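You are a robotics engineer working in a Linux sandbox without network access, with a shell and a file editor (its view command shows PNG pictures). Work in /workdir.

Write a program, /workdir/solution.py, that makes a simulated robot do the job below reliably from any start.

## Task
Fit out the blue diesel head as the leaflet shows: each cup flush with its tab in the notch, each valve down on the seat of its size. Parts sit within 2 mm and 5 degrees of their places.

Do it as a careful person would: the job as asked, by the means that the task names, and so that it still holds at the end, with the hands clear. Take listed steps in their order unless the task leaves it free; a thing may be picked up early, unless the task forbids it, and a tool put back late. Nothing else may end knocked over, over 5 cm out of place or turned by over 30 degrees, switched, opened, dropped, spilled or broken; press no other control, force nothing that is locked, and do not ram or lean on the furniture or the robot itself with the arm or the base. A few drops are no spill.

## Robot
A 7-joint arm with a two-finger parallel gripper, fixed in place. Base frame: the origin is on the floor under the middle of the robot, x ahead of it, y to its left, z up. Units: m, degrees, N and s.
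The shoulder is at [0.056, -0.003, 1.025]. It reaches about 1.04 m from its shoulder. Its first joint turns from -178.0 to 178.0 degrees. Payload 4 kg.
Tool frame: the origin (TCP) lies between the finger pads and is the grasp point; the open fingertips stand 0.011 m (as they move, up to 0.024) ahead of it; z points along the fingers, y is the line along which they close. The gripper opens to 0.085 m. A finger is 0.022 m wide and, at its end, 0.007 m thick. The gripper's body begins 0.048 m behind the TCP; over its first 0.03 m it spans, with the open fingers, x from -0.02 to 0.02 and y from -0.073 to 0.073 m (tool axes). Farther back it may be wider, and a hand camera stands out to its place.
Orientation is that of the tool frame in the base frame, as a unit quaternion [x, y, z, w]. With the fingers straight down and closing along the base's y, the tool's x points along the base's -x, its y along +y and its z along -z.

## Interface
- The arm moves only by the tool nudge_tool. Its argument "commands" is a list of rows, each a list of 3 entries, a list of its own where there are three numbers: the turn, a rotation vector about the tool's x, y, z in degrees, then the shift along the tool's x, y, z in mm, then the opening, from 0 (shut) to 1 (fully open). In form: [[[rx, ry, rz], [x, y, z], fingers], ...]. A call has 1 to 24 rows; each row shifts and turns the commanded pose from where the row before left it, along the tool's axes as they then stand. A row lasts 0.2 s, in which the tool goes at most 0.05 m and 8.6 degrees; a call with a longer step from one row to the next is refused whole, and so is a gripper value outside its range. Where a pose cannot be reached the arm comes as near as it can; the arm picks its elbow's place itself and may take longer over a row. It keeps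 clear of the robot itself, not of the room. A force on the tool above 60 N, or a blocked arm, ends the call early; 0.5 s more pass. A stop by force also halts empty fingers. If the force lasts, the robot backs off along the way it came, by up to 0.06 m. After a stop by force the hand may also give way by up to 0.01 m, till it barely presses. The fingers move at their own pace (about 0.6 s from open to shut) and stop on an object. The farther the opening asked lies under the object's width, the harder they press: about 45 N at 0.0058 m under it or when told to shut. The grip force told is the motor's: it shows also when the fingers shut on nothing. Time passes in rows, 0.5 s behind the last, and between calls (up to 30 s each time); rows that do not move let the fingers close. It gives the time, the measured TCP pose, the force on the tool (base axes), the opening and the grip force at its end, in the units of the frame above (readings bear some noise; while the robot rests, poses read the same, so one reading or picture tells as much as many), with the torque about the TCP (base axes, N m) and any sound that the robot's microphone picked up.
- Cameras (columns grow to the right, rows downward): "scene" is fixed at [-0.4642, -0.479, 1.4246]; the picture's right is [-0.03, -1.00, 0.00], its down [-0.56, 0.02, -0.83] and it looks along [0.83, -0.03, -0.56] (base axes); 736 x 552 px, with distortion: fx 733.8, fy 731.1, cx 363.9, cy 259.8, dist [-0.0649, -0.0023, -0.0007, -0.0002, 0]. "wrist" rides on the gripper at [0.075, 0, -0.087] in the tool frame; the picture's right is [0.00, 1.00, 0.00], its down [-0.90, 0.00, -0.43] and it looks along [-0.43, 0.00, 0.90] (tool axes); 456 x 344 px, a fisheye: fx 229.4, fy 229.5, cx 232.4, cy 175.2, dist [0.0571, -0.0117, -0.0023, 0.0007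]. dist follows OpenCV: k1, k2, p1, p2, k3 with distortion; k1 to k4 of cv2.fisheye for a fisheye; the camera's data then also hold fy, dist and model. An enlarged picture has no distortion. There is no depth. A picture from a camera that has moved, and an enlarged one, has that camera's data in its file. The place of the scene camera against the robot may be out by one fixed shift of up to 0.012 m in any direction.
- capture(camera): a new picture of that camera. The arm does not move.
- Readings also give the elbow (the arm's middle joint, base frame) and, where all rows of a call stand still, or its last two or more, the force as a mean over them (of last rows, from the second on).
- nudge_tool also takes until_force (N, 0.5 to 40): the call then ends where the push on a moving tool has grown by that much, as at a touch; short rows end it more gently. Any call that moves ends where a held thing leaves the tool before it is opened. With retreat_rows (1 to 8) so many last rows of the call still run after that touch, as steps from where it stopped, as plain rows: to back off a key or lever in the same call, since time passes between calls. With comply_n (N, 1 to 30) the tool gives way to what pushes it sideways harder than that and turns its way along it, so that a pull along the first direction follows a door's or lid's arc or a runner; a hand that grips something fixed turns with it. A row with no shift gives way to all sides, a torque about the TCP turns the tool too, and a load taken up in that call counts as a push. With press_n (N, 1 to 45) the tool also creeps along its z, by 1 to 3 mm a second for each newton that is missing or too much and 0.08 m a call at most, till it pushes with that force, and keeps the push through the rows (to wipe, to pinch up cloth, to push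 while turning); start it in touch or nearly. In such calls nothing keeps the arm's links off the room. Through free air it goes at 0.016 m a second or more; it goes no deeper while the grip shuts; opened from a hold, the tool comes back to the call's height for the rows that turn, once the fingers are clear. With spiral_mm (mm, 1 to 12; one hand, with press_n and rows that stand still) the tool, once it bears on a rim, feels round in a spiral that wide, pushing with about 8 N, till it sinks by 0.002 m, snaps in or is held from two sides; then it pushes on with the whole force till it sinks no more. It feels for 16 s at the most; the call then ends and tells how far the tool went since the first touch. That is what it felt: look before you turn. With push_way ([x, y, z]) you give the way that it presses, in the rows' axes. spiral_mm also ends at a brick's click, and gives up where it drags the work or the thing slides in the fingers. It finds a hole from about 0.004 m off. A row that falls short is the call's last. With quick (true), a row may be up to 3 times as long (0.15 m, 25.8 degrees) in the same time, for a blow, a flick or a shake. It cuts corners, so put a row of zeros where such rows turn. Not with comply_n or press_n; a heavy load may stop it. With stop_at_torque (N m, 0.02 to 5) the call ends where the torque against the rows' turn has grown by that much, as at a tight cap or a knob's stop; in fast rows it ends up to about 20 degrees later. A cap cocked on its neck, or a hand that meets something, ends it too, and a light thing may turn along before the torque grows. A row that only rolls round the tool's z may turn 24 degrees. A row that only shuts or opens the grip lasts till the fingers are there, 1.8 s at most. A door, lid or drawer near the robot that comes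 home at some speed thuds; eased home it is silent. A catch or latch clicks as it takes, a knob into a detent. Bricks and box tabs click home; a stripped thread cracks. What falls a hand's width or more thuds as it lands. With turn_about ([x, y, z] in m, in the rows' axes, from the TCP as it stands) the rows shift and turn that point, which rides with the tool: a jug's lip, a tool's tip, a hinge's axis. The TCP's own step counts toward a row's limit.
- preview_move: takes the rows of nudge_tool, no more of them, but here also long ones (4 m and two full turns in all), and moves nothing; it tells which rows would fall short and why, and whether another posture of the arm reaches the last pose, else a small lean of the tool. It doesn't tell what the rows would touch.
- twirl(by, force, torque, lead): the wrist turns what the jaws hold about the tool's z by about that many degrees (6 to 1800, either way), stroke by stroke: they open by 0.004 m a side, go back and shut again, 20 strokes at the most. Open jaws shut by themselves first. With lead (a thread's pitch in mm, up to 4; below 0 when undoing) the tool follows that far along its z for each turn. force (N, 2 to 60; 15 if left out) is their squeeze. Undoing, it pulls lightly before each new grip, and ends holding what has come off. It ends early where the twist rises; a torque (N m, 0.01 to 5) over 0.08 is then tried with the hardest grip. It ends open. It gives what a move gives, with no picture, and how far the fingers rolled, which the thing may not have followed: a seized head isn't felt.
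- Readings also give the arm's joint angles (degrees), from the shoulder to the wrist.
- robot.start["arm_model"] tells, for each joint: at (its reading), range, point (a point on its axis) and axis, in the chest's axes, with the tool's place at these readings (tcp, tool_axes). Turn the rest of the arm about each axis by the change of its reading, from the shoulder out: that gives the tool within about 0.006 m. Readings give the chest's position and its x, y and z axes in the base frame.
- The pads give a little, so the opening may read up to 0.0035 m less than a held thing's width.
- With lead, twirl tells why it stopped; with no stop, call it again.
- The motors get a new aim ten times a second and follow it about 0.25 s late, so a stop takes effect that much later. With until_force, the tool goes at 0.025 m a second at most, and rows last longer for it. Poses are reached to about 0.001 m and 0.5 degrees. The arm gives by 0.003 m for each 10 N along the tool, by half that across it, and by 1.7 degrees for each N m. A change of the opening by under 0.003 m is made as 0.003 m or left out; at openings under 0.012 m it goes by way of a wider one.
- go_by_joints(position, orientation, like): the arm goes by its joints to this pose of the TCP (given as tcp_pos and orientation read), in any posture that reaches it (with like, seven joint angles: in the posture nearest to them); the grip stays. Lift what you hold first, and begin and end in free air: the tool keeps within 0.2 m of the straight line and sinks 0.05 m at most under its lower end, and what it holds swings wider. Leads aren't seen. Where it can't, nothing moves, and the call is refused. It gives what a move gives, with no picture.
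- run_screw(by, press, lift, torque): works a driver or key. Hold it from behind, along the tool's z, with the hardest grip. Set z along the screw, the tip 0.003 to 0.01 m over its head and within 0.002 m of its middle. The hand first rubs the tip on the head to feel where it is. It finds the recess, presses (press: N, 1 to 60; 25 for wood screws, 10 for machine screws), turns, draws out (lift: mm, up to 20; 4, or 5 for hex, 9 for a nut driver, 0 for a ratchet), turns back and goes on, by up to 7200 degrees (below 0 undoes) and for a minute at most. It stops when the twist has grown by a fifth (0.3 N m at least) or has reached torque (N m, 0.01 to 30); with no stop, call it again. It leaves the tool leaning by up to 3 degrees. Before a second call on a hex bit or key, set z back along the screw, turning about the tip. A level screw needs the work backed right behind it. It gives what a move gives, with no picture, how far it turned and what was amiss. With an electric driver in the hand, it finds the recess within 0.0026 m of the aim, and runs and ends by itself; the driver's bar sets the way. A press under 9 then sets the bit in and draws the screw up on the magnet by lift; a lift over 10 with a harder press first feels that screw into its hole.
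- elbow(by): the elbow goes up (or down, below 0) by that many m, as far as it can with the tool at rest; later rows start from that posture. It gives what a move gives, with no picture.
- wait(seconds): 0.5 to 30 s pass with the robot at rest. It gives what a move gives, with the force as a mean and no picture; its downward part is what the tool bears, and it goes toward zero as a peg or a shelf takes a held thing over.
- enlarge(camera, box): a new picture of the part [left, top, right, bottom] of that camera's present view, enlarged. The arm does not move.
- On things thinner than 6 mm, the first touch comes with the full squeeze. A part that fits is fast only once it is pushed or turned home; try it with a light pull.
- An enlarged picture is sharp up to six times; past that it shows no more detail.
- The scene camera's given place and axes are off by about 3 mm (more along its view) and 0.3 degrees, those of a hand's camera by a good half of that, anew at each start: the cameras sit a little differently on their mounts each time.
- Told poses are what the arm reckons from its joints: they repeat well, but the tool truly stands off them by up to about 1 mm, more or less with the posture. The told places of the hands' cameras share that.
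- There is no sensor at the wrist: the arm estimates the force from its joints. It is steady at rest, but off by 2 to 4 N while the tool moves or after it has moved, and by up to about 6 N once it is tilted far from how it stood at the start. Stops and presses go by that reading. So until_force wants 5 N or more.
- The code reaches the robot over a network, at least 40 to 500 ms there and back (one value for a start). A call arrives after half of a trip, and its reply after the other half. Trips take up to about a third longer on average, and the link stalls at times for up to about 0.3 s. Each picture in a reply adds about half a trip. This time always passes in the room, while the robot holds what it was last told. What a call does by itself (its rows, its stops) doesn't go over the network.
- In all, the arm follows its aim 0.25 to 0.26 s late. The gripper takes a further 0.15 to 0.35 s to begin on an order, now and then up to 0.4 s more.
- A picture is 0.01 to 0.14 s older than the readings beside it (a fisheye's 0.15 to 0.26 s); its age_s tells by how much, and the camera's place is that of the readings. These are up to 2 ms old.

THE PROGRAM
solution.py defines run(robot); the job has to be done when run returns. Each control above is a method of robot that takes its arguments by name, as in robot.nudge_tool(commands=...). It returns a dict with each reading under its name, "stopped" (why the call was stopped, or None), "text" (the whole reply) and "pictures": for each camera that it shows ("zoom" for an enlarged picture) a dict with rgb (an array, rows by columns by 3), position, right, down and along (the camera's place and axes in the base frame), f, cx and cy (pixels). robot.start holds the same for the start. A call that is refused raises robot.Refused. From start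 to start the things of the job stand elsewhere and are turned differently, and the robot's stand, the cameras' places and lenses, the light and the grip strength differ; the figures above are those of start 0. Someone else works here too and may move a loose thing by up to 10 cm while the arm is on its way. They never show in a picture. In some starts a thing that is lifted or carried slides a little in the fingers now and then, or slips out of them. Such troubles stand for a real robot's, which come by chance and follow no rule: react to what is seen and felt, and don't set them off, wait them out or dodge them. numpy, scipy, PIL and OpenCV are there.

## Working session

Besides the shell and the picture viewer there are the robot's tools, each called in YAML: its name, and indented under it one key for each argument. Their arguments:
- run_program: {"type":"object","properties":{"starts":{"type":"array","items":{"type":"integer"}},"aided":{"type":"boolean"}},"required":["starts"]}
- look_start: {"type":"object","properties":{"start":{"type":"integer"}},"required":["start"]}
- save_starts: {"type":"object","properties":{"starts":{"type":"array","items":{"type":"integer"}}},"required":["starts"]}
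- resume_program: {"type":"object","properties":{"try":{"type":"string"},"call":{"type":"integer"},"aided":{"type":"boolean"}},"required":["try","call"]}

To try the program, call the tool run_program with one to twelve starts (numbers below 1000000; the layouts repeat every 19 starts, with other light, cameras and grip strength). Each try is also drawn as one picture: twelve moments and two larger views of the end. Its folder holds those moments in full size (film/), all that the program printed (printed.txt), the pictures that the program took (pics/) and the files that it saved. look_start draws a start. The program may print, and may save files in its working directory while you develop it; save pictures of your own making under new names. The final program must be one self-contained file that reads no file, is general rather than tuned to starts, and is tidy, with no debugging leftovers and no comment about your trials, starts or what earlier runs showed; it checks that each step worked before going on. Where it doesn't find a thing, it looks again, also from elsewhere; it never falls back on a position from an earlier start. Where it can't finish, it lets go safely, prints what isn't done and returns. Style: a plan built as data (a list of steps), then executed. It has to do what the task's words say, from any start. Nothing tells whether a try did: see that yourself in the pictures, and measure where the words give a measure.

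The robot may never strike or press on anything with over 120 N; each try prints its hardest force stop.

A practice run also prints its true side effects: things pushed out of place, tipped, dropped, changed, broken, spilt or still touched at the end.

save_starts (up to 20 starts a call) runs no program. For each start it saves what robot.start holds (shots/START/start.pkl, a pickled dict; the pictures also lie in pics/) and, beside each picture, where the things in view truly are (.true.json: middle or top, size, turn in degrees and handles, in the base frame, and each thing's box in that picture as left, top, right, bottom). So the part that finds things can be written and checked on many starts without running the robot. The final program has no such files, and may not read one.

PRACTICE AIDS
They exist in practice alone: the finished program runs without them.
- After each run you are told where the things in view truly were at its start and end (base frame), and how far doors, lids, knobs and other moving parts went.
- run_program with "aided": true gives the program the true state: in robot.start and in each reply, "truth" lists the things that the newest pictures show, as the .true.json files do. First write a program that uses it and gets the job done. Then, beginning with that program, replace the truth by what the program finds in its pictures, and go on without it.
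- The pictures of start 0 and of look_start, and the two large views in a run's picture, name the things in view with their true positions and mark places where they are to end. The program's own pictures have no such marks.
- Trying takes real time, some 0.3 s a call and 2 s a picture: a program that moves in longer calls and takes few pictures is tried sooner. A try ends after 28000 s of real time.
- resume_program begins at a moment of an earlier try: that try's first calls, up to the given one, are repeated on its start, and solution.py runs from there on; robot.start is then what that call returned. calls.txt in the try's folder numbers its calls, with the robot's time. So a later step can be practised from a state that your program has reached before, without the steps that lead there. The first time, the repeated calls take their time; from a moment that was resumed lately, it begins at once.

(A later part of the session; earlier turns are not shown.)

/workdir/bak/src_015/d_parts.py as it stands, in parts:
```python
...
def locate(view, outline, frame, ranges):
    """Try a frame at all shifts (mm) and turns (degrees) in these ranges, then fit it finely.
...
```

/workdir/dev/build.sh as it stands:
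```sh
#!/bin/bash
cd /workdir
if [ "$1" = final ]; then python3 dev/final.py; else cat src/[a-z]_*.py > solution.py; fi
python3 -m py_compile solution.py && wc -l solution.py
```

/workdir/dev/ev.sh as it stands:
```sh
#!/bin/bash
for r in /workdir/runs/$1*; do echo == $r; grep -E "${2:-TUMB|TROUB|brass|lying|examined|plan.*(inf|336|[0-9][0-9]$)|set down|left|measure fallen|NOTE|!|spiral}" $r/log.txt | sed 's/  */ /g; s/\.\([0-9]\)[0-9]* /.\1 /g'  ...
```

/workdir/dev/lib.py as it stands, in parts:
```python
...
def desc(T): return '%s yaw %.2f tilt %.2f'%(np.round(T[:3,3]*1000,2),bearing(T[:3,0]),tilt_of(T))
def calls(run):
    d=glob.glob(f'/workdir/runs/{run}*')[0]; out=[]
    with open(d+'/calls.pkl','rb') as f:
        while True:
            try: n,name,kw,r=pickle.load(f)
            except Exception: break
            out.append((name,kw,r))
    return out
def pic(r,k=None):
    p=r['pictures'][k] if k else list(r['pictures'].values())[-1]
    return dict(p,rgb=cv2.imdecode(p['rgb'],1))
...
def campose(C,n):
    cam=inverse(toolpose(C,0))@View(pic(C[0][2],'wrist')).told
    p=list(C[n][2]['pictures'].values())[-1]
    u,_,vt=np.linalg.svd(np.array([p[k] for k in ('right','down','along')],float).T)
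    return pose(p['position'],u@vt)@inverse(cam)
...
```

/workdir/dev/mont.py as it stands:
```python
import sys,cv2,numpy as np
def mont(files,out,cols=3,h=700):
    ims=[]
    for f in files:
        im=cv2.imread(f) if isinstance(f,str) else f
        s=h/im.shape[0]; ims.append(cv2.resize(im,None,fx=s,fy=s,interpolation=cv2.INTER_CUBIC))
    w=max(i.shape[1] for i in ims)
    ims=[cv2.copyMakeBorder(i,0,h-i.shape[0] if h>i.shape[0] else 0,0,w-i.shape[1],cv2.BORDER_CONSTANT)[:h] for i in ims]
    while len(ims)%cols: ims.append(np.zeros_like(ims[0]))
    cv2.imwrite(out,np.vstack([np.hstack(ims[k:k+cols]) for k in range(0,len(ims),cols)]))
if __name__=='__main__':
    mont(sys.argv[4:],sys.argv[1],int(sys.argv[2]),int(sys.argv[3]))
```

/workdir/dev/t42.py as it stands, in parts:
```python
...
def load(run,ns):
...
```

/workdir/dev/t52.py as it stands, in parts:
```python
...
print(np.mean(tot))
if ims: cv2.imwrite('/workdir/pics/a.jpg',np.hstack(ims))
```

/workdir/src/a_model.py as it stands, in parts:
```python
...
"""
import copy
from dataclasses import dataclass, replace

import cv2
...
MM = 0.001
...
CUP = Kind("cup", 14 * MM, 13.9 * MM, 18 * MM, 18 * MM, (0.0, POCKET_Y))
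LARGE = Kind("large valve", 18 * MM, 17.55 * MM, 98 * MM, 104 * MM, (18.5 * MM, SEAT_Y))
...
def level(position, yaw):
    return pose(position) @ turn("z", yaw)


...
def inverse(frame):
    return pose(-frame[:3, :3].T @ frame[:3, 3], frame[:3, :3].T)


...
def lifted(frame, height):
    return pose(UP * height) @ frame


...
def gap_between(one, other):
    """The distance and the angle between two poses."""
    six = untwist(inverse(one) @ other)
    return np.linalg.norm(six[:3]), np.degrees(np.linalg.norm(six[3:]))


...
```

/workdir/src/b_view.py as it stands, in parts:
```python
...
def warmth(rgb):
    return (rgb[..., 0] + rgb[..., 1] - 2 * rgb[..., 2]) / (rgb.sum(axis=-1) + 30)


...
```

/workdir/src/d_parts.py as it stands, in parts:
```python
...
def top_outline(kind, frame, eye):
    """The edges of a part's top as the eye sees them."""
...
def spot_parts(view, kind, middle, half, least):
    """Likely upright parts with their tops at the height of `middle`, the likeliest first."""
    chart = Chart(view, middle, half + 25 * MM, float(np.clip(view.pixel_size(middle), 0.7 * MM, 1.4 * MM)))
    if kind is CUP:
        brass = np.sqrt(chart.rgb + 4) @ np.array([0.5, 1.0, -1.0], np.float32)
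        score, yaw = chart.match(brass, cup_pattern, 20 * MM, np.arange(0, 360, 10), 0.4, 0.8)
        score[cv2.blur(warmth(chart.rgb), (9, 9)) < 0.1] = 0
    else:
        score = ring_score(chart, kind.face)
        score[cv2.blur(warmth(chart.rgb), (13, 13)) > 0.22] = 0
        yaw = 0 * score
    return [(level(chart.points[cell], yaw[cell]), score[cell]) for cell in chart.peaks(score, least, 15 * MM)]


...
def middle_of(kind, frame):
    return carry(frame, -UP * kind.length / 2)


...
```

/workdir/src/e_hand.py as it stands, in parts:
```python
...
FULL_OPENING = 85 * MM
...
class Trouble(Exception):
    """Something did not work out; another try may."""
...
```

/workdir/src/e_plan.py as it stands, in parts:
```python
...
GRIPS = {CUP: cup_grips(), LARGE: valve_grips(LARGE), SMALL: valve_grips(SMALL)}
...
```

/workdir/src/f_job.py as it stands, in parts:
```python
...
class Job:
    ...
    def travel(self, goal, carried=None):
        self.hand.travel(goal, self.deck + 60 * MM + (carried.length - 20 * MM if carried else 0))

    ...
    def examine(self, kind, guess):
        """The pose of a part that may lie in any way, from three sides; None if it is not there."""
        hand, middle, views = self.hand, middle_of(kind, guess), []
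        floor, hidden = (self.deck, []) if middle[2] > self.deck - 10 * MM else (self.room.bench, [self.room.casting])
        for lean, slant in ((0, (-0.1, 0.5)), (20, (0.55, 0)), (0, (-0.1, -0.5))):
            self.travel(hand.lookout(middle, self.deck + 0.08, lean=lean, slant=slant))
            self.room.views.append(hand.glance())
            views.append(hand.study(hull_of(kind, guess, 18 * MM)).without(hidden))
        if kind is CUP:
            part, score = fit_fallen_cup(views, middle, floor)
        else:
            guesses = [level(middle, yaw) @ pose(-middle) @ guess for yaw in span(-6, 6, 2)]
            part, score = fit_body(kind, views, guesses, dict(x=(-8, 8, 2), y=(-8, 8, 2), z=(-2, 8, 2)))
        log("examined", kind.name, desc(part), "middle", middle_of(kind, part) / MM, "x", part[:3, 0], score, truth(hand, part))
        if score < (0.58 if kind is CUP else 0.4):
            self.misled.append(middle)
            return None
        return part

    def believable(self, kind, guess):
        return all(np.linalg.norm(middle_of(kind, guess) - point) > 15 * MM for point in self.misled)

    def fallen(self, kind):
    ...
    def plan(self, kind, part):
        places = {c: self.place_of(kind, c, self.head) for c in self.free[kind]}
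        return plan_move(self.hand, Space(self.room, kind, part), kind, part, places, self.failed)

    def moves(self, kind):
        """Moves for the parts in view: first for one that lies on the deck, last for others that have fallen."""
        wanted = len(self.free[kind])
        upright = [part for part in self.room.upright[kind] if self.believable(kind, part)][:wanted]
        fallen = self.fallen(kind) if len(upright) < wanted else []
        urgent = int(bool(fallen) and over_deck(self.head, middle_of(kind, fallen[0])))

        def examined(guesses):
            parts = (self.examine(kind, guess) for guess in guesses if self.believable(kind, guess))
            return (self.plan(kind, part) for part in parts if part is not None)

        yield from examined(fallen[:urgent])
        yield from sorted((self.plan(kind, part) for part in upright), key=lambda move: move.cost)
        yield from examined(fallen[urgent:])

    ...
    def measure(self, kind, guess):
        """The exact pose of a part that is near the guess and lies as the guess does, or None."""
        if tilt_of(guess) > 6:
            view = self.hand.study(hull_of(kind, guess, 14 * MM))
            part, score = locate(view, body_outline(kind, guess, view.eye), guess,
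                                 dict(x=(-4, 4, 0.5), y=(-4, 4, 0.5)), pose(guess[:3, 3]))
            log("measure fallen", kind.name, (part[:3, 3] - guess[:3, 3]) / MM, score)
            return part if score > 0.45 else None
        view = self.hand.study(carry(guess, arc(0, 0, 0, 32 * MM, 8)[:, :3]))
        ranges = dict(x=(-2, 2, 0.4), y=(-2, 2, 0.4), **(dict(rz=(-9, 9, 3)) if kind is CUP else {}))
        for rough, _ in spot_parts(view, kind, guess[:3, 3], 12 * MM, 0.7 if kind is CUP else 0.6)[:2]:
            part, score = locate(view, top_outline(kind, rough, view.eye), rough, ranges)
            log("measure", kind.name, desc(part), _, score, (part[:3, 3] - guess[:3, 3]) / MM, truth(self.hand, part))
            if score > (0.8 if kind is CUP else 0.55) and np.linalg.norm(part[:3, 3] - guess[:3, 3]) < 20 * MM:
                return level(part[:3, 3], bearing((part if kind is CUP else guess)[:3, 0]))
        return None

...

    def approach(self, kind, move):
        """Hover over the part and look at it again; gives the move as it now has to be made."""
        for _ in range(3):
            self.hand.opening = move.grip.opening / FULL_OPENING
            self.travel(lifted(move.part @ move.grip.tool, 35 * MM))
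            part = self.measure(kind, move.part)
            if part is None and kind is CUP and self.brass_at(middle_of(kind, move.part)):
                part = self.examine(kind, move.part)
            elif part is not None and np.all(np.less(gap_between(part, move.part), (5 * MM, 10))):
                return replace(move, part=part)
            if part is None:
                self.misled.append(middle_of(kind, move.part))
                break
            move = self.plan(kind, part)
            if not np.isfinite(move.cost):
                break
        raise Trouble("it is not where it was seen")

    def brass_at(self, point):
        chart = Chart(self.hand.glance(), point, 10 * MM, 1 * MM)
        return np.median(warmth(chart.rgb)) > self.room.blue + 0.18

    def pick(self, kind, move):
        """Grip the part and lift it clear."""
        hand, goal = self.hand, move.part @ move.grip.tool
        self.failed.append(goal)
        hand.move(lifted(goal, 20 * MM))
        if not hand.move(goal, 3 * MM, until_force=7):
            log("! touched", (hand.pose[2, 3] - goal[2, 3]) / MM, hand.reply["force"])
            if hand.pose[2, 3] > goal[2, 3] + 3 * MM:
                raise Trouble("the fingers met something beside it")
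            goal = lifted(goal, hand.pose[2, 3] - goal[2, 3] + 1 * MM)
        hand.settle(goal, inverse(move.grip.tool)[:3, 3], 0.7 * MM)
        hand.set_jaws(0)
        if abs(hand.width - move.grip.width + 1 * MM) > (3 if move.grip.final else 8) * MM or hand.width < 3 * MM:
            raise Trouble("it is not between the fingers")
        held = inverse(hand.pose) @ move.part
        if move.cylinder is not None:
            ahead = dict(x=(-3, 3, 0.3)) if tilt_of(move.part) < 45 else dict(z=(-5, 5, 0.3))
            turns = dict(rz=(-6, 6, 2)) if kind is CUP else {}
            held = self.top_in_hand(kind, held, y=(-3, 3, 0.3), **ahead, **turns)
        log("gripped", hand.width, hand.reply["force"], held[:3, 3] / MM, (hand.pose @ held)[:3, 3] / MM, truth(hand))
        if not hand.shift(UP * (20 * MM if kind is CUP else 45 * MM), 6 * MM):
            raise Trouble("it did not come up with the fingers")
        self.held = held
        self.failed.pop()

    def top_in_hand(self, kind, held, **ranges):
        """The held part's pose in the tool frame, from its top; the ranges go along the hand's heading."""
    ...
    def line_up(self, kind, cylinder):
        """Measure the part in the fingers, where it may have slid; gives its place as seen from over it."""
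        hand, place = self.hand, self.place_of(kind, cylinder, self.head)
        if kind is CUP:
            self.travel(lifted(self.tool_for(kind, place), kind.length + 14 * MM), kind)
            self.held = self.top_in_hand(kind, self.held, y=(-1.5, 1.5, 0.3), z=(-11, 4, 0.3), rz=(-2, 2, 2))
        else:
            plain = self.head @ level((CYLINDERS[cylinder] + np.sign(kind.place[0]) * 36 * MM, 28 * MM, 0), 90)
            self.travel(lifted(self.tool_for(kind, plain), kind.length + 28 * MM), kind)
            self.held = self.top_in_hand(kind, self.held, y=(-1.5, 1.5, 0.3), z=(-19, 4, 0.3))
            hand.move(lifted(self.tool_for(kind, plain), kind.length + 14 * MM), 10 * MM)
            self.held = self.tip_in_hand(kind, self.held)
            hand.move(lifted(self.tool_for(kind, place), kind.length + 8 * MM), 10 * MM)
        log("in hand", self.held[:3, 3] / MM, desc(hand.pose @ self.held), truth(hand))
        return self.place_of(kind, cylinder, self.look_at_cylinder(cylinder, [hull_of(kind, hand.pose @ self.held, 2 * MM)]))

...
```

```bash
cd /workdir && dev/ev.sh 021_start29 "TROUB|examined|set down|measure |NOTE|!|spiral|upright cup|gripped|plan" 170 | head -70
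```

```text
== /workdir/runs/021_start29
[22 41s] upright cup [ 163.8 -554.1 757.75] yaw 160.0 tilt 0.0 0.959
[22 41s] upright cup [ 124.7 -593.2 757.75] yaw 120.0 tilt 0.0 0.953
[22 41s] upright cup [ 76.3 -634.7 757.75] yaw -130.0 tilt 0.0 0.948
[22 41s] plan [ 163.8 -554.1 757.75] yaw 160.0 tilt 0.0 cost 1.1 0.5 grip 76 lean 0.0 swing -108.6 0
[22 41s] plan [ 124.7 -593.2 757.75] yaw 120.0 tilt 0.0 cost 0.9 0.6 grip 94 lean 0.0 swing -132.2 0
[22 41s] plan [ 76.3 -634.7 757.75] yaw -130.0 tilt 0.0 cost 3.5 2.9 grip 76 lean 0.0 swing -29.4 0
[24 51s] measure cup [ 124.1 -593.6 757.75] yaw 117.2 tilt 0.0 0.9 0.9 [-0.5 -0.3 0. ] 
[29 57s] gripped 0.0 [0.4, -0.4, 0.0] [-1. 1.5 13.95] [ 125.6 -592.1 757.35] 
[48 84s] upright cup [ 163.3 -554.2 757.75] yaw 160.0 tilt 0.0 0.954
[48 84s] upright cup [ 75.9 -636.0 757.75] yaw -130.0 tilt 0.0 0.947
[48 84s] plan [ 163.3 -554.2 757.75] yaw 160.0 tilt 0.0 cost 1.5 0.9 grip 85 lean 0.0 swing -102.5 0
[48 84s] plan [ 75.9 -636.0 757.75] yaw -130.0 tilt 0.0 cost 3.9 3.2 grip 85 lean 0.0 swing -23.4 0
[50 94s] measure cup [ 163.3 -553.8 757.75] yaw 164.7 tilt 0.0 0.9 0.9 [0.0 0.4 0. ] 
[55 100s] gripped 0.0 [0.8, 0.2, -1.3] [ 0.1 1.6 13.96] [ 163.3 -551.6 757.2 ] 
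[76 128s] upright cup [ 75.2 -635.2 757.75] yaw -130.0 tilt 0.0 0.950
[76 128s] plan [ 75.2 -635.2 757.75] yaw -130.0 tilt 0.0 cost 4.9 3.7 grip 77 lean 8.0 swing -27.4 0
[80 141s] TROUBLE it is not where it was seen
[88 154s] upright cup [ 75.6 -635.6 757.75] yaw -130.0 tilt 0.0 0.948
[97 167s] examined cup [ 262.1 -535.2 767.94] yaw -148.6 tilt 83.8 middle [ 256.8 -528.0 766.97] x [-0.6 -0.4 0.63] 0.3 
[106 184s] examined cup [ -66.4 -795.2 749.24] yaw -78.3 tilt 158.9 middle [ -63.4 -794. 757.64] x [ 0.2 -0.9 0.07] 0.4 
[115 197s] examined cup [ 212.5 -467.6 760.5 ] yaw -141.0 tilt 172.4 middle [ 211.7 -468.5 769.42] x [-0.7 -0.6 -0.13] 0.3 
[124 214s] examined cup [ -68.5 -812.4 744.74] yaw -148.0 tilt 140.1 middle [ -69.3 -806.7 751.65] x [-0.8 -0.5 0.32] 0.5 
[134 235s] upright cup [ 75.8 -635.2 757.75] yaw -130.0 tilt 0.0 0.948
[134 235s] plan [ 75.8 -635.2 757.75] yaw -130.0 tilt 0.0 cost 4.9 3.7 grip 77 lean 8.0 swing -27.5 0
[137 249s] TROUBLE it is not where it was seen
[145 262s] upright cup [ 75.4 -635.1 757.75] yaw -130.0 tilt 0.0 0.948
[154 275s] examined cup [ 242.2 -536.4 749.04] yaw 125.1 tilt 95.2 middle [ 249.1 -530.6 749.87] x [-0.4 0.6 -0.67] 0.3 
[163 292s] examined cup [ -66.5 -794.9 749.19] yaw -81.4 tilt 159.9 middle [ -63.6 -793.8 757.65] x [ 0.1 -0.9 0.07] 0.4 
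[172 305s] examined cup [ 213.5 -467.8 757.31] yaw -140.9 tilt 172.0 middle [ 212.5 -468.5 766.22] x [-0.7 -0.6 -0.14] 0.3 
[181 322s] examined cup [ -71.2 -813.6 746.78] yaw -171.9 tilt 115.5 middle [ -68.4 -806.0 750.66] x [-0.7 -0.1 0.71] 0.4 
[191 343s] upright cup [ 74.7 -635.4 757.75] yaw -130.0 tilt 0.0 0.939
[191 343s] plan [ 74.7 -635.4 757.75] yaw -130.0 tilt 0.0 cost 4.9 3.7 grip 77 lean 8.0 swing -27.4 0
[194 357s] TROUBLE it is not where it was seen
[202 370s] upright cup [ 76.1 -635.9 757.75] yaw -130.0 tilt 0.0 0.938
[211 384s] examined cup [ 260.4 -535.8 766.8 ] yaw -139.5 tilt 87.0 middle [ 255.5 -528.3 766.34] x [-0.2 -0.2 -0.93] 0.3 
[220 401s] examined cup [ -66.2 -794.7 748.79] yaw -81.5 tilt 160.3 middle [ -63.3 -793.7 757.27] x [ 0.1 -0.9 0.06] 0.4 
[229 415s] examined cup [ 199.6 -478.3 752.15] yaw 134.7 tilt 86.5 middle [ 206.3 -472.4 751.61] x [-0.4 0.4 -0.74] 0.3 
[238 433s] examined cup [ -68.8 -812.6 744.15] yaw -145.3 tilt 140.0 middle [ -69.7 -806.9 751.04] x [-0.7 -0.5 0.34] 0.4 
[248 455s] upright cup [ 75.6 -636.0 757.75] yaw -130.0 tilt 0.0 0.942
[248 455s] plan [ 75.6 -636.0 757.75] yaw -130.0 tilt 0.0 cost 4.9 3.7 grip 77 lean 8.0 swing -27.5 0
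[251 469s] TROUBLE it is not where it was seen
[259 482s] upright cup [ 75.5 -635.8 757.75] yaw -130.0 tilt 0.0 0.945
[268 495s] examined cup [ 261.9 -534.6 767.11] yaw -139.2 tilt 87.4 middle [ 256.5 -527.4 766.71] x [-0.4 -0.3 -0.84] 0.3 
[277 510s] examined cup [ 201.5 -459.1 752.28] yaw -143.7 tilt 89.7 middle [ 206.9 -466.4 752.24] x [-0.6 -0.4 -0.67] 0.3 
[286 526s] examined cup [ -66.2 -795.0 748.61] yaw -156.9 tilt 160.1 middle [ -63.4 -794.0 757.08] x [-0.8 -0.3 0.34] 0.4 
[295 540s] examined cup [ -70.5 -811.3 746.9 ] yaw -162.0 tilt 123.2 middle [ -67.6 -804.4 751.83] x [-0.6 -0.2 0.71] 0.5 
[305 561s] upright cup [ 75.6 -635.5 757.75] yaw -130.0 tilt 0.0 0.950
[305 561s] plan [ 75.6 -635.5 757.75] yaw -130.0 tilt 0.0 cost 4.9 3.7 grip 77 lean 8.0 swing -27.5 0
[307 575s] measure cup [ 74.7 -634.6 757.75] yaw -133.3 tilt 0.0 0.7 1.0 [-0.9 0.9 0. ] 
[311 580s] gripped 0.0 [0.8, -1.7, 1.2] [ 1.0 1.4 15.14] [ 74.5 -634.5 757.39] 
[339 622s] plan [ 304.8 -477.5 843.75] yaw 0.0 tilt 0.0 cost 7.5 7.5 grip 0 lean 20.0 swing -106.0 0
[339 622s] plan [ 316.1 -400.4 843.75] yaw 0.0 tilt 0.0 cost 7.0 7.0 grip 0 lean 20.0 swing -127.2 0
[339 622s] plan [ 228.3 -465.7 843.75] yaw 0.0 tilt 0.0 cost 7.7 7.7 grip 0 lean 20.0 swing -148.3 0
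[341 627s] measure large valve [ 317.3 -400.7 843.75] yaw 0.0 tilt 0.0 0.8 0.8 [ 1.2 -0.2 0. ] 
[345 632s] gripped 0.0 [0.9, -1.7, 0.4] [0.2 1.7 6.01] [ 318.1 -398.8 843.5 ] 
[371 671s] plan [ 303.9 -476.6 843.75] yaw 0.0 tilt 0.0 cost 7.0 7.0 grip 0 lean 20.0 swing -122.3 0
[371 671s] plan [ 227.3 -465.8 843.75] yaw 0.0 tilt 0.0 cost 7.6 7.6 grip 0 lean 20.0 swing -148.1 0
[373 676s] measure large valve [ 305.0 -476.5 843.75] yaw 0.0 tilt 0.0 0.8 0.8 [1.1 0.0 0. ] 
[377 681s] gripped 0.0 [0.0, 1.2, -1.6] [0.6 0.9 5.44] [ 306.0 -475.1 843.62] 
[400 716s] plan [ 227.7 -466.2 843.75] yaw 0.0 tilt 0.0 cost 7.6 7.6 grip 0 lean 20.0 swing -148.2 0
[402 720s] measure large valve [ 228.2 -466.2 843.75] yaw -0.0 tilt 0.0 0.8 0.8 [ 0.5 0.0 -0. ] 
[406 726s] gripped 0.0 [0.3, -1.2, 0.4] [-1.0 1.7 5.44] [ 230.0 -465.7 843.78] 
[430 760s] plan [ 271.9 -433.2 843.75] yaw 0.0 tilt 0.0 cost 2.1 2.1 grip 0 lean 20.0 swing -119.9 0
[430 760s] plan [ 348.4 -444.0 843.75] yaw 0.0 tilt 0.0 cost 2.1 2.1 grip 0 lean 20.0 swing -128.9 0
[430 760s] plan [ 259.5 -508.8 843.75] yaw 0.0 tilt 0.0 cost 2.2 2.2 grip 0 lean 20.0 swing -133.1 0
[432 765s] measure small valve [ 349.2 -444.1 843.75] yaw 0.0 tilt 0.0 0.8 0.8 [ 0.8 -0.0 0. ] 
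[436 770s] gripped 0.0 [-0.9, 0.0, 2.2] [0.5 1.7 4.76] [ 349.7 -442.2 843.39] 
[462 808s] plan [ 272.3 -432.9 843.75] yaw 0.0 tilt 0.0 cost 2.1 2.1 grip 0 lean 20.0 swing -119.9 0
[462 808s] plan [ 259.5 -509.5 843.75] yaw 0.0 tilt 0.0 cost 2.2 2.2 grip 0 lean 20.0 swing -133.1 0
```

```bash
cd /workdir && for s in 31 32 33; do echo == $s; grep -B5 "TROUB" runs/021_start$s/log.txt | sed 's/  */ /g; s/\.\([0-9]\)[0-9]* /.\1 /g' | cut -c1-170; done
```

```text
== 31
[87 167s] upright small valve [ 286.0 -402.0 844.28] yaw 0.0 tilt 0.0 0.915
[87 167s] upright small valve [ 277.3 -479. 844.28] yaw 0.0 tilt 0.0 0.862
[87 167s] plan [ 247.6 -552.1 758.28] yaw 110.0 tilt 0.0 cost 40.3 35.0 grip 183 lean 8.0 swing 7.8 0
[90 182s] measure cup [ 247.7 -552.1 758.28] yaw 103.0 tilt 0.0 0.8 0.8 [ 0.1 -0.0 0. ] 
[94 189s] top in hand [ 0.8 3.0 0. 0. 0. -6.49] 0.054
[94 189s] TROUBLE it is not seen between the fingers
--
[131 269s] evidence [60, 4]
[131 269s] examined cup [ 248.2 -552.0 758.16] yaw 105.0 tilt 0.3 middle [ 248.2 -552.1 749.16] x [-0.2 0.9 -0.01] 0.9 
[131 269s] plan [ 248.2 -552.0 758.16] yaw 105.0 tilt 0.3 cost 105.7 100.2 grip 192 lean 8.3 swing 8.8 420
[134 281s] measure cup [ 248.0 -552.3 758.16] yaw 105.3 tilt 0.0 0.8 0.8 [-0.2 -0.2 0. ] 
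[138 287s] top in hand [ 2.8 0.6 0. 0. -0. 6.06] 0.011
[138 287s] TROUBLE it is not seen between the fingers
--
[147 305s] upright large valve [ 243.3 -437.4 844.28] yaw 0.0 tilt 0.0 0.915
[147 305s] upright small valve [ 362.9 -410.5 844.28] yaw 0.0 tilt 0.0 0.930
[147 305s] upright small valve [ 286.3 -402.2 844.28] yaw 0.0 tilt 0.0 0.915
[147 305s] upright small valve [ 277.0 -478.8 844.28] yaw 0.0 tilt 0.0 0.881
[147 305s] plan [ 248.6 -552.3 758.28] yaw 110.0 tilt 0.0 cost 135.3 130.0 grip 183 lean 8.0 swing 7.7 420
[151 321s] TROUBLE it is not where it was seen
== 32
[168 268s] plan [ 258.3 -439.7 843.9 ] yaw 0.0 tilt 0.0 cost 9.2 9.2 grip 1 lean 26.0 swing -68.8 0
[170 273s] measure large valve [ 356.2 -387.1 843.9 ] yaw 0.0 tilt 0.0 0.8 0.7 [ 0.5 2.3 -0. ] 
[174 278s] top in hand [ 0.2 -1.1 -0. 0. -0. -0. ] 0.870
[174 278s] gripped 0.0 [-0.4, 1.3, -0.9] [0.3 1.6 4.31] [ 356.3 -385.8 843.67] 
[175 279s] NOTE nudge_tool ['stopped in row 6: the held thing left the tool; the commanded pose is now the measured one']
[175 279s] TROUBLE it did not come up with the fingers
== 33
[147 255s] plan [ 361.3 -432.9 843.78] yaw 0.0 tilt 0.0 cost 7.3 7.3 grip 0 lean 20.0 swing -114.1 0
[149 261s] measure large valve [ 361.8 -432.5 843.78] yaw 0.0 tilt 0.0 0.9 0.9 [ 0.5 0.4 -0. ] 
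[153 266s] top in hand [ 0.3 0.1 0. 0. 0. -0. ] 0.934
[153 266s] gripped 0.0 [0.9, 1.5, 0.7] [ 0.2 -0.0 5.15] [ 362.1 -432.5 843.52] 
[156 272s] top in hand [ 0. -1.4 -19.1 -0. -0. 0. ] 0.337
[156 272s] TROUBLE it is not seen between the fingers
--
[174 313s] upright large valve [ 284.2 -433.9 843.78] yaw 0.0 tilt 0.0 0.914
[174 313s] upright small valve [ 322.3 -471.8 843.78] yaw 0.0 tilt 0.0 0.941
[174 313s] upright small valve [ 322.1 -394.5 843.78] yaw 0.0 tilt 0.0 0.818
[174 313s] lying [(0.74, '[ 36.6 -704. 757.7] yaw -25.0 tilt 81.58'), (0.8, '[ 38.5 -700.2 757.7 ] yaw -30.0 tilt 81.58')]
[174 313s] plan [ 284.2 -433.9 843.78] yaw 0.0 tilt 0.0 cost 7.3 7.3 grip 0 lean 20.0 swing 52.5 0
[177 332s] TROUBLE it is not where it was seen
--
[234 429s] check large valve 1 [-0.0 0.0 0.63] 0.0 0.6 0.0 
[240 437s] upright large valve [ 284.1 -434.9 843.78] yaw 0.0 tilt 0.0 0.911
[240 437s] upright small valve [ 322.4 -472.4 843.78] yaw 0.0 tilt 0.0 0.935
[240 437s] upright small valve [ 322.8 -394.8 843.78] yaw 0.0 tilt 0.0 0.814
[240 437s] plan [ 284.1 -434.9 843.78] yaw 0.0 tilt 0.0 cost 7.3 7.3 grip 0 lean 20.0 swing 52.6 0
[243 447s] TROUBLE it is not where it was seen
```

```bash
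cd /workdir/dev && sed -n '77,81p' ../runs/021_start29/calls.txt; sed -n '148,152p' ../runs/021_start31/calls.txt; sed -n '175,178p' ../runs/021_start33/calls.txt; cat > pm.py <<'E'
from lib import *
ims=[]
for a in sys.argv[3:]:
    run,ns=a.split(':'); C=calls(run)
    for n in ns.split(','):
        im=np.clip(255*(pic(C[int(n)][2])['rgb']/255.)**0.8,0,255).astype(np.uint8)[:,:,::-1].copy(); cv2.putText(im,run[-2:]+':'+n,(5,25),0,0.9,(0,255,0),2); ims.append(im)
mont(ims,'/workdir/pics/a.jpg',int(sys.argv[1]),int(sys.argv[2]))
E
python3 pm.py 3 420 021_start29:79,80,307 021_start31:90,94,150 021_start33:156,177,243
```

```text
77 139.7 s nudge_tool
78 140.6 s nudge_tool
79 140.8 s enlarge
80 141.3 s capture
81 142.7 s nudge_tool
148 318.4 s nudge_tool
149 321.4 s nudge_tool
150 321.8 s enlarge
151 322.7 s capture
152 324.4 s nudge_tool
175 328.6 s nudge_tool
176 331.9 s nudge_tool
177 332.1 s enlarge
178 333.5 s nudge_tool
```

View /workdir/pics/a.jpg

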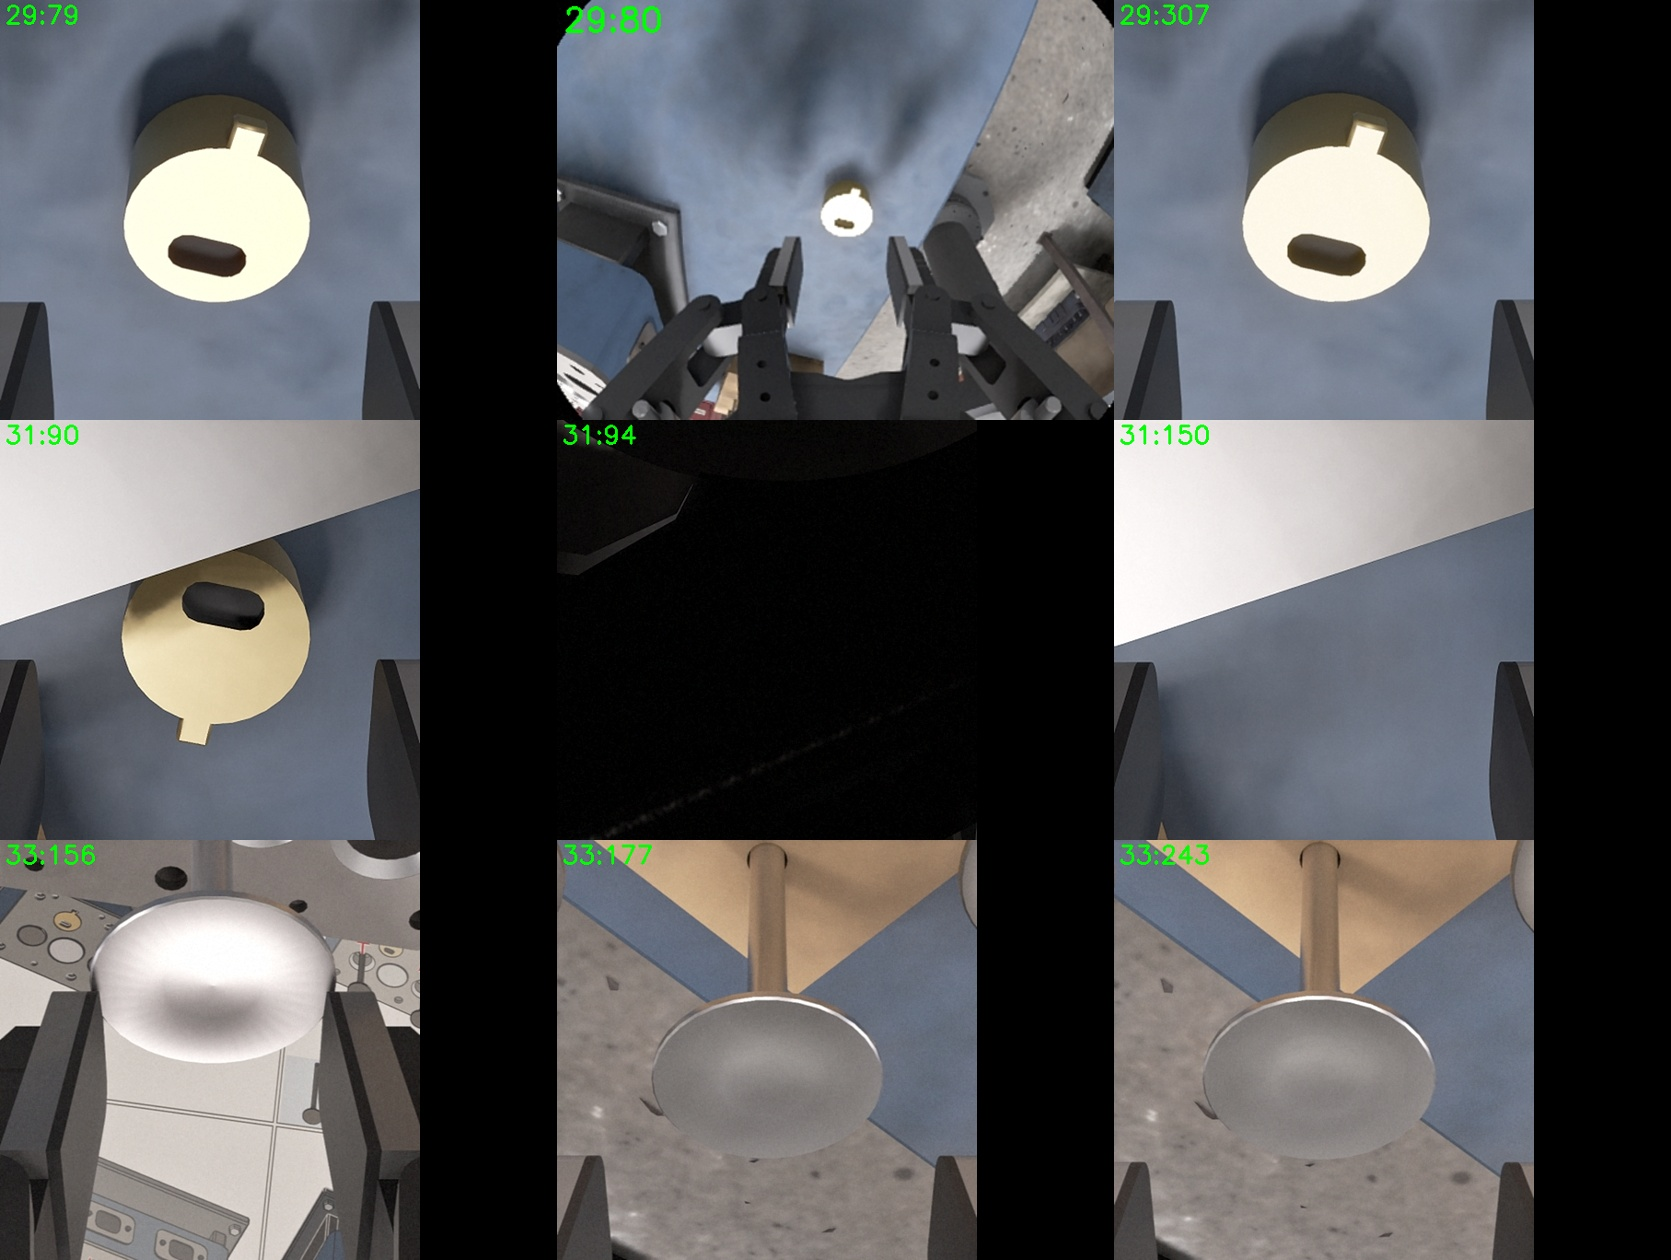

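```bash
cd /workdir && grep -h examined runs/02[01]*/log.txt | sed 's/  */ /g' | awk '{print}' | python3 -c "
import sys,re
for l in sys.stdin:
    m=re.search(r'examined (\S+).*middle \[(.*?)\] x \[.*?\] (\S+)',l)
    if m.group(1)=='cup': print(m.group(3),m.group(2))
" | sort | awk '$1>0.44 && $1<0.8' ; python3 - <<'E'
p='/workdir/src/f_job.py'; s=open(p).read()
a=s.index('    def approach(self'); b=s.index('    def pick(self')
s=s[:a]+'''    def approach(self, kind, move):
        """Hover over the part and look at it again; gives the move as it now has to be made.

        A cup that does not show well from there is examined from other sides instead.
        """
        examined = False
        for _ in range(3):
            goal = move.part @ move.grip.tool
            self.hand.opening = move.grip.opening / FULL_OPENING
            self.travel(lifted(goal, 35 * MM))
            part = self.measure(kind, move.part)
            if part is not None and np.all(np.less(gap_between(part, move.part), (5 * MM, 10))):
                return replace(move, part=part)
            if part is None and examined:
                return move
            if part is None and kind is CUP:
                part, examined = self.examine(kind, move.part), True
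            if part is None:
                self.misled.append(middle_of(kind, move.part))
                self.failed.append(goal)
                break
            move = self.plan(kind, part)
            if not np.isfinite(move.cost):
                break
        raise Trouble("it is not where it was seen")

'''+s[b:]
s=s.replace('''    def believable(self, kind, guess):
        return all(np.linalg.norm(middle_of(kind, guess) - point) > 15 * MM for point in self.misled)
''','''    def believable(self, kind, guess, forgiven=0):
        return sum(np.linalg.norm(middle_of(kind, guess) - point) < 15 * MM for point in self.misled) <= forgiven
''')
s=s.replace("if self.believable(kind, part)][:wanted]","if self.believable(kind, part, 1)][:wanted]")
s=s.replace("if score < (0.58 if kind is CUP else 0.4):","if score < (0.62 if kind is CUP else 0.4):")
s=s.replace('''            held = self.top_in_hand(kind, held, y=(-3, 3, 0.3), **ahead, **turns)
''','''            with suppress(Trouble):    # the deck may hide it here; it is measured again over its place
                held = self.top_in_hand(kind, held, y=(-3, 3, 0.3), **ahead, **turns)
''')
s=s.replace("self.top_in_hand(kind, self.held, y=(-1.5, 1.5, 0.3), z=(-11, 4, 0.3), rz=(-2, 2, 2))","self.top_in_hand(kind, self.held, y=(-3, 3, 0.3), z=(-11, 4, 0.3), rz=(-2, 2, 2))")
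s=s.replace("self.top_in_hand(kind, self.held, y=(-1.5, 1.5, 0.3), z=(-19, 4, 0.3))","self.top_in_hand(kind, self.held, y=(-3, 3, 0.3), z=(-23, 4, 0.3))")
open(p,'w').write(s)
p='/workdir/src/a_model.py'; s=open(p).read()
s=s.replace("import copy\n","import copy\nfrom contextlib import suppress\n")
open(p,'w').write(s)
p='/workdir/src/d_parts.py'; s=open(p).read()
s=s.replace('''        score[cv2.blur(warmth(chart.rgb), (9, 9)) < 0.1] = 0
''','''        glare = cv2.blur(chart.rgb[..., 0], (5, 5)) > 235
        score[(cv2.blur(warmth(chart.rgb), (9, 9)) < 0.1) & ~glare] = 0
''')
open(p,'w').write(s)
E
cd dev; cat > t55.py <<'E'
from t42 import *
class H: pass
def meas(run,n,kind,p,yaw):
    C,hand,head,(v,)=load(run,[n])
    job=Job.__new__(Job); h=H(); h.study=lambda p:copy.copy(v); job.hand=h
    g=level(np.array(p)*MM,yaw)
    print(run,n,[(desc(f),round(float(s),2)) for f,s in spot_parts(v,kind,g[:3,3],12*MM,0.3)[:3]])
    job.measure(kind,g)
    if kind is not CUP:
        f,s=locate(v,top_outline(kind,g,v.eye),g,dict(x=(-6,6,.4),y=(-6,6,.4))); print('direct',desc(f),s)
meas('021_start29',79,CUP,(75.2,-635.2,757.75),-130)
meas('021_start29',137-1,CUP,(75.2,-635.2,757.75),-130)
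meas('021_start33',177,LARGE,(284.2,-433.9,843.78),0)
meas('021_start33',243,LARGE,(284.2,-433.9,843.78),0)
C,hand,head,(v,)=load('021_start33',[156])
job=Job.__new__(Job); h=H(); h.pose=campose(C,156); h.study=lambda p:copy.copy(v); job.hand=h
held=inverse(GRIPS[LARGE][0].tool); held[:3,3]=np.array([.2,0,5.15])*MM
job.top_in_hand(LARGE,held,y=(-3,3,.3),z=(-23,4,.3))
E
python3 t55.py
```

```text
0.444  196.54 -515.02 752.45
0.456  -63.4 -794.05 757.08
0.464  -63.61 -793.85 757.65
0.469  -63.37 -793.77 757.27
0.479  -63.47 -794. 757.64
0.499  -68.46 -806.01 750.66
0.499  -69.7 -806.98 751.04
0.501  -67.6 -804.42 751.83
0.502  -69.33 -806.71 751.65
0.793  141.66 -585.64 754.34
021_start29 79 [('[  75.2  -635.2   757.75] yaw -130.00 tilt 0.00', 0.97)]
measure cup [  74.92 -635.01  757.75] yaw -134.84 tilt 0.00 0.966 0.991 [-0.2819  0.1927  0.    ] 
021_start29 136 [('[  74.5  -634.5   757.75] yaw -130.00 tilt 0.00', 0.96)]
measure cup [  74.71 -634.53  757.75] yaw -134.68 tilt 0.00 0.957 0.992 [-0.4875  0.6671  0.    ] 
021_start33 177 [('[ 282.8  -434.6   843.78] yaw 0.00 tilt 0.00', 0.55)]
direct [ 282.79 -434.22  843.78] yaw 0.00 tilt 0.00 0.6378627014160156
021_start33 243 [('[ 282.8  -433.9   843.78] yaw 0.00 tilt 0.00', 0.57)]
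direct [ 282.93 -434.08  843.78] yaw 0.00 tilt 0.00 0.6674703216552734
top in hand [ -0.       0.0509 -20.3538   0.      -0.       0.    ] 0.643
```

```bash
cd /workdir && sed -i 's/12 \* MM, 0.7 if kind is CUP else 0.6)\[:2\]/12 * MM, 0.7 if kind is CUP else 0.4)[:2]/' src/f_job.py && grep -n "0.7 if kind is CUP else 0.4" src/f_job.py && dev/build.sh; du -sh runs; df -h /workdir | tail -1
```

```text
192:        for rough, _ in spot_parts(view, kind, guess[:3, 3], 12 * MM, 0.7 if kind is CUP else 0.4)[:2]:
1610 solution.py
3.2G	runs
/dev/vda        252G  4.6G   77G   6% /
```

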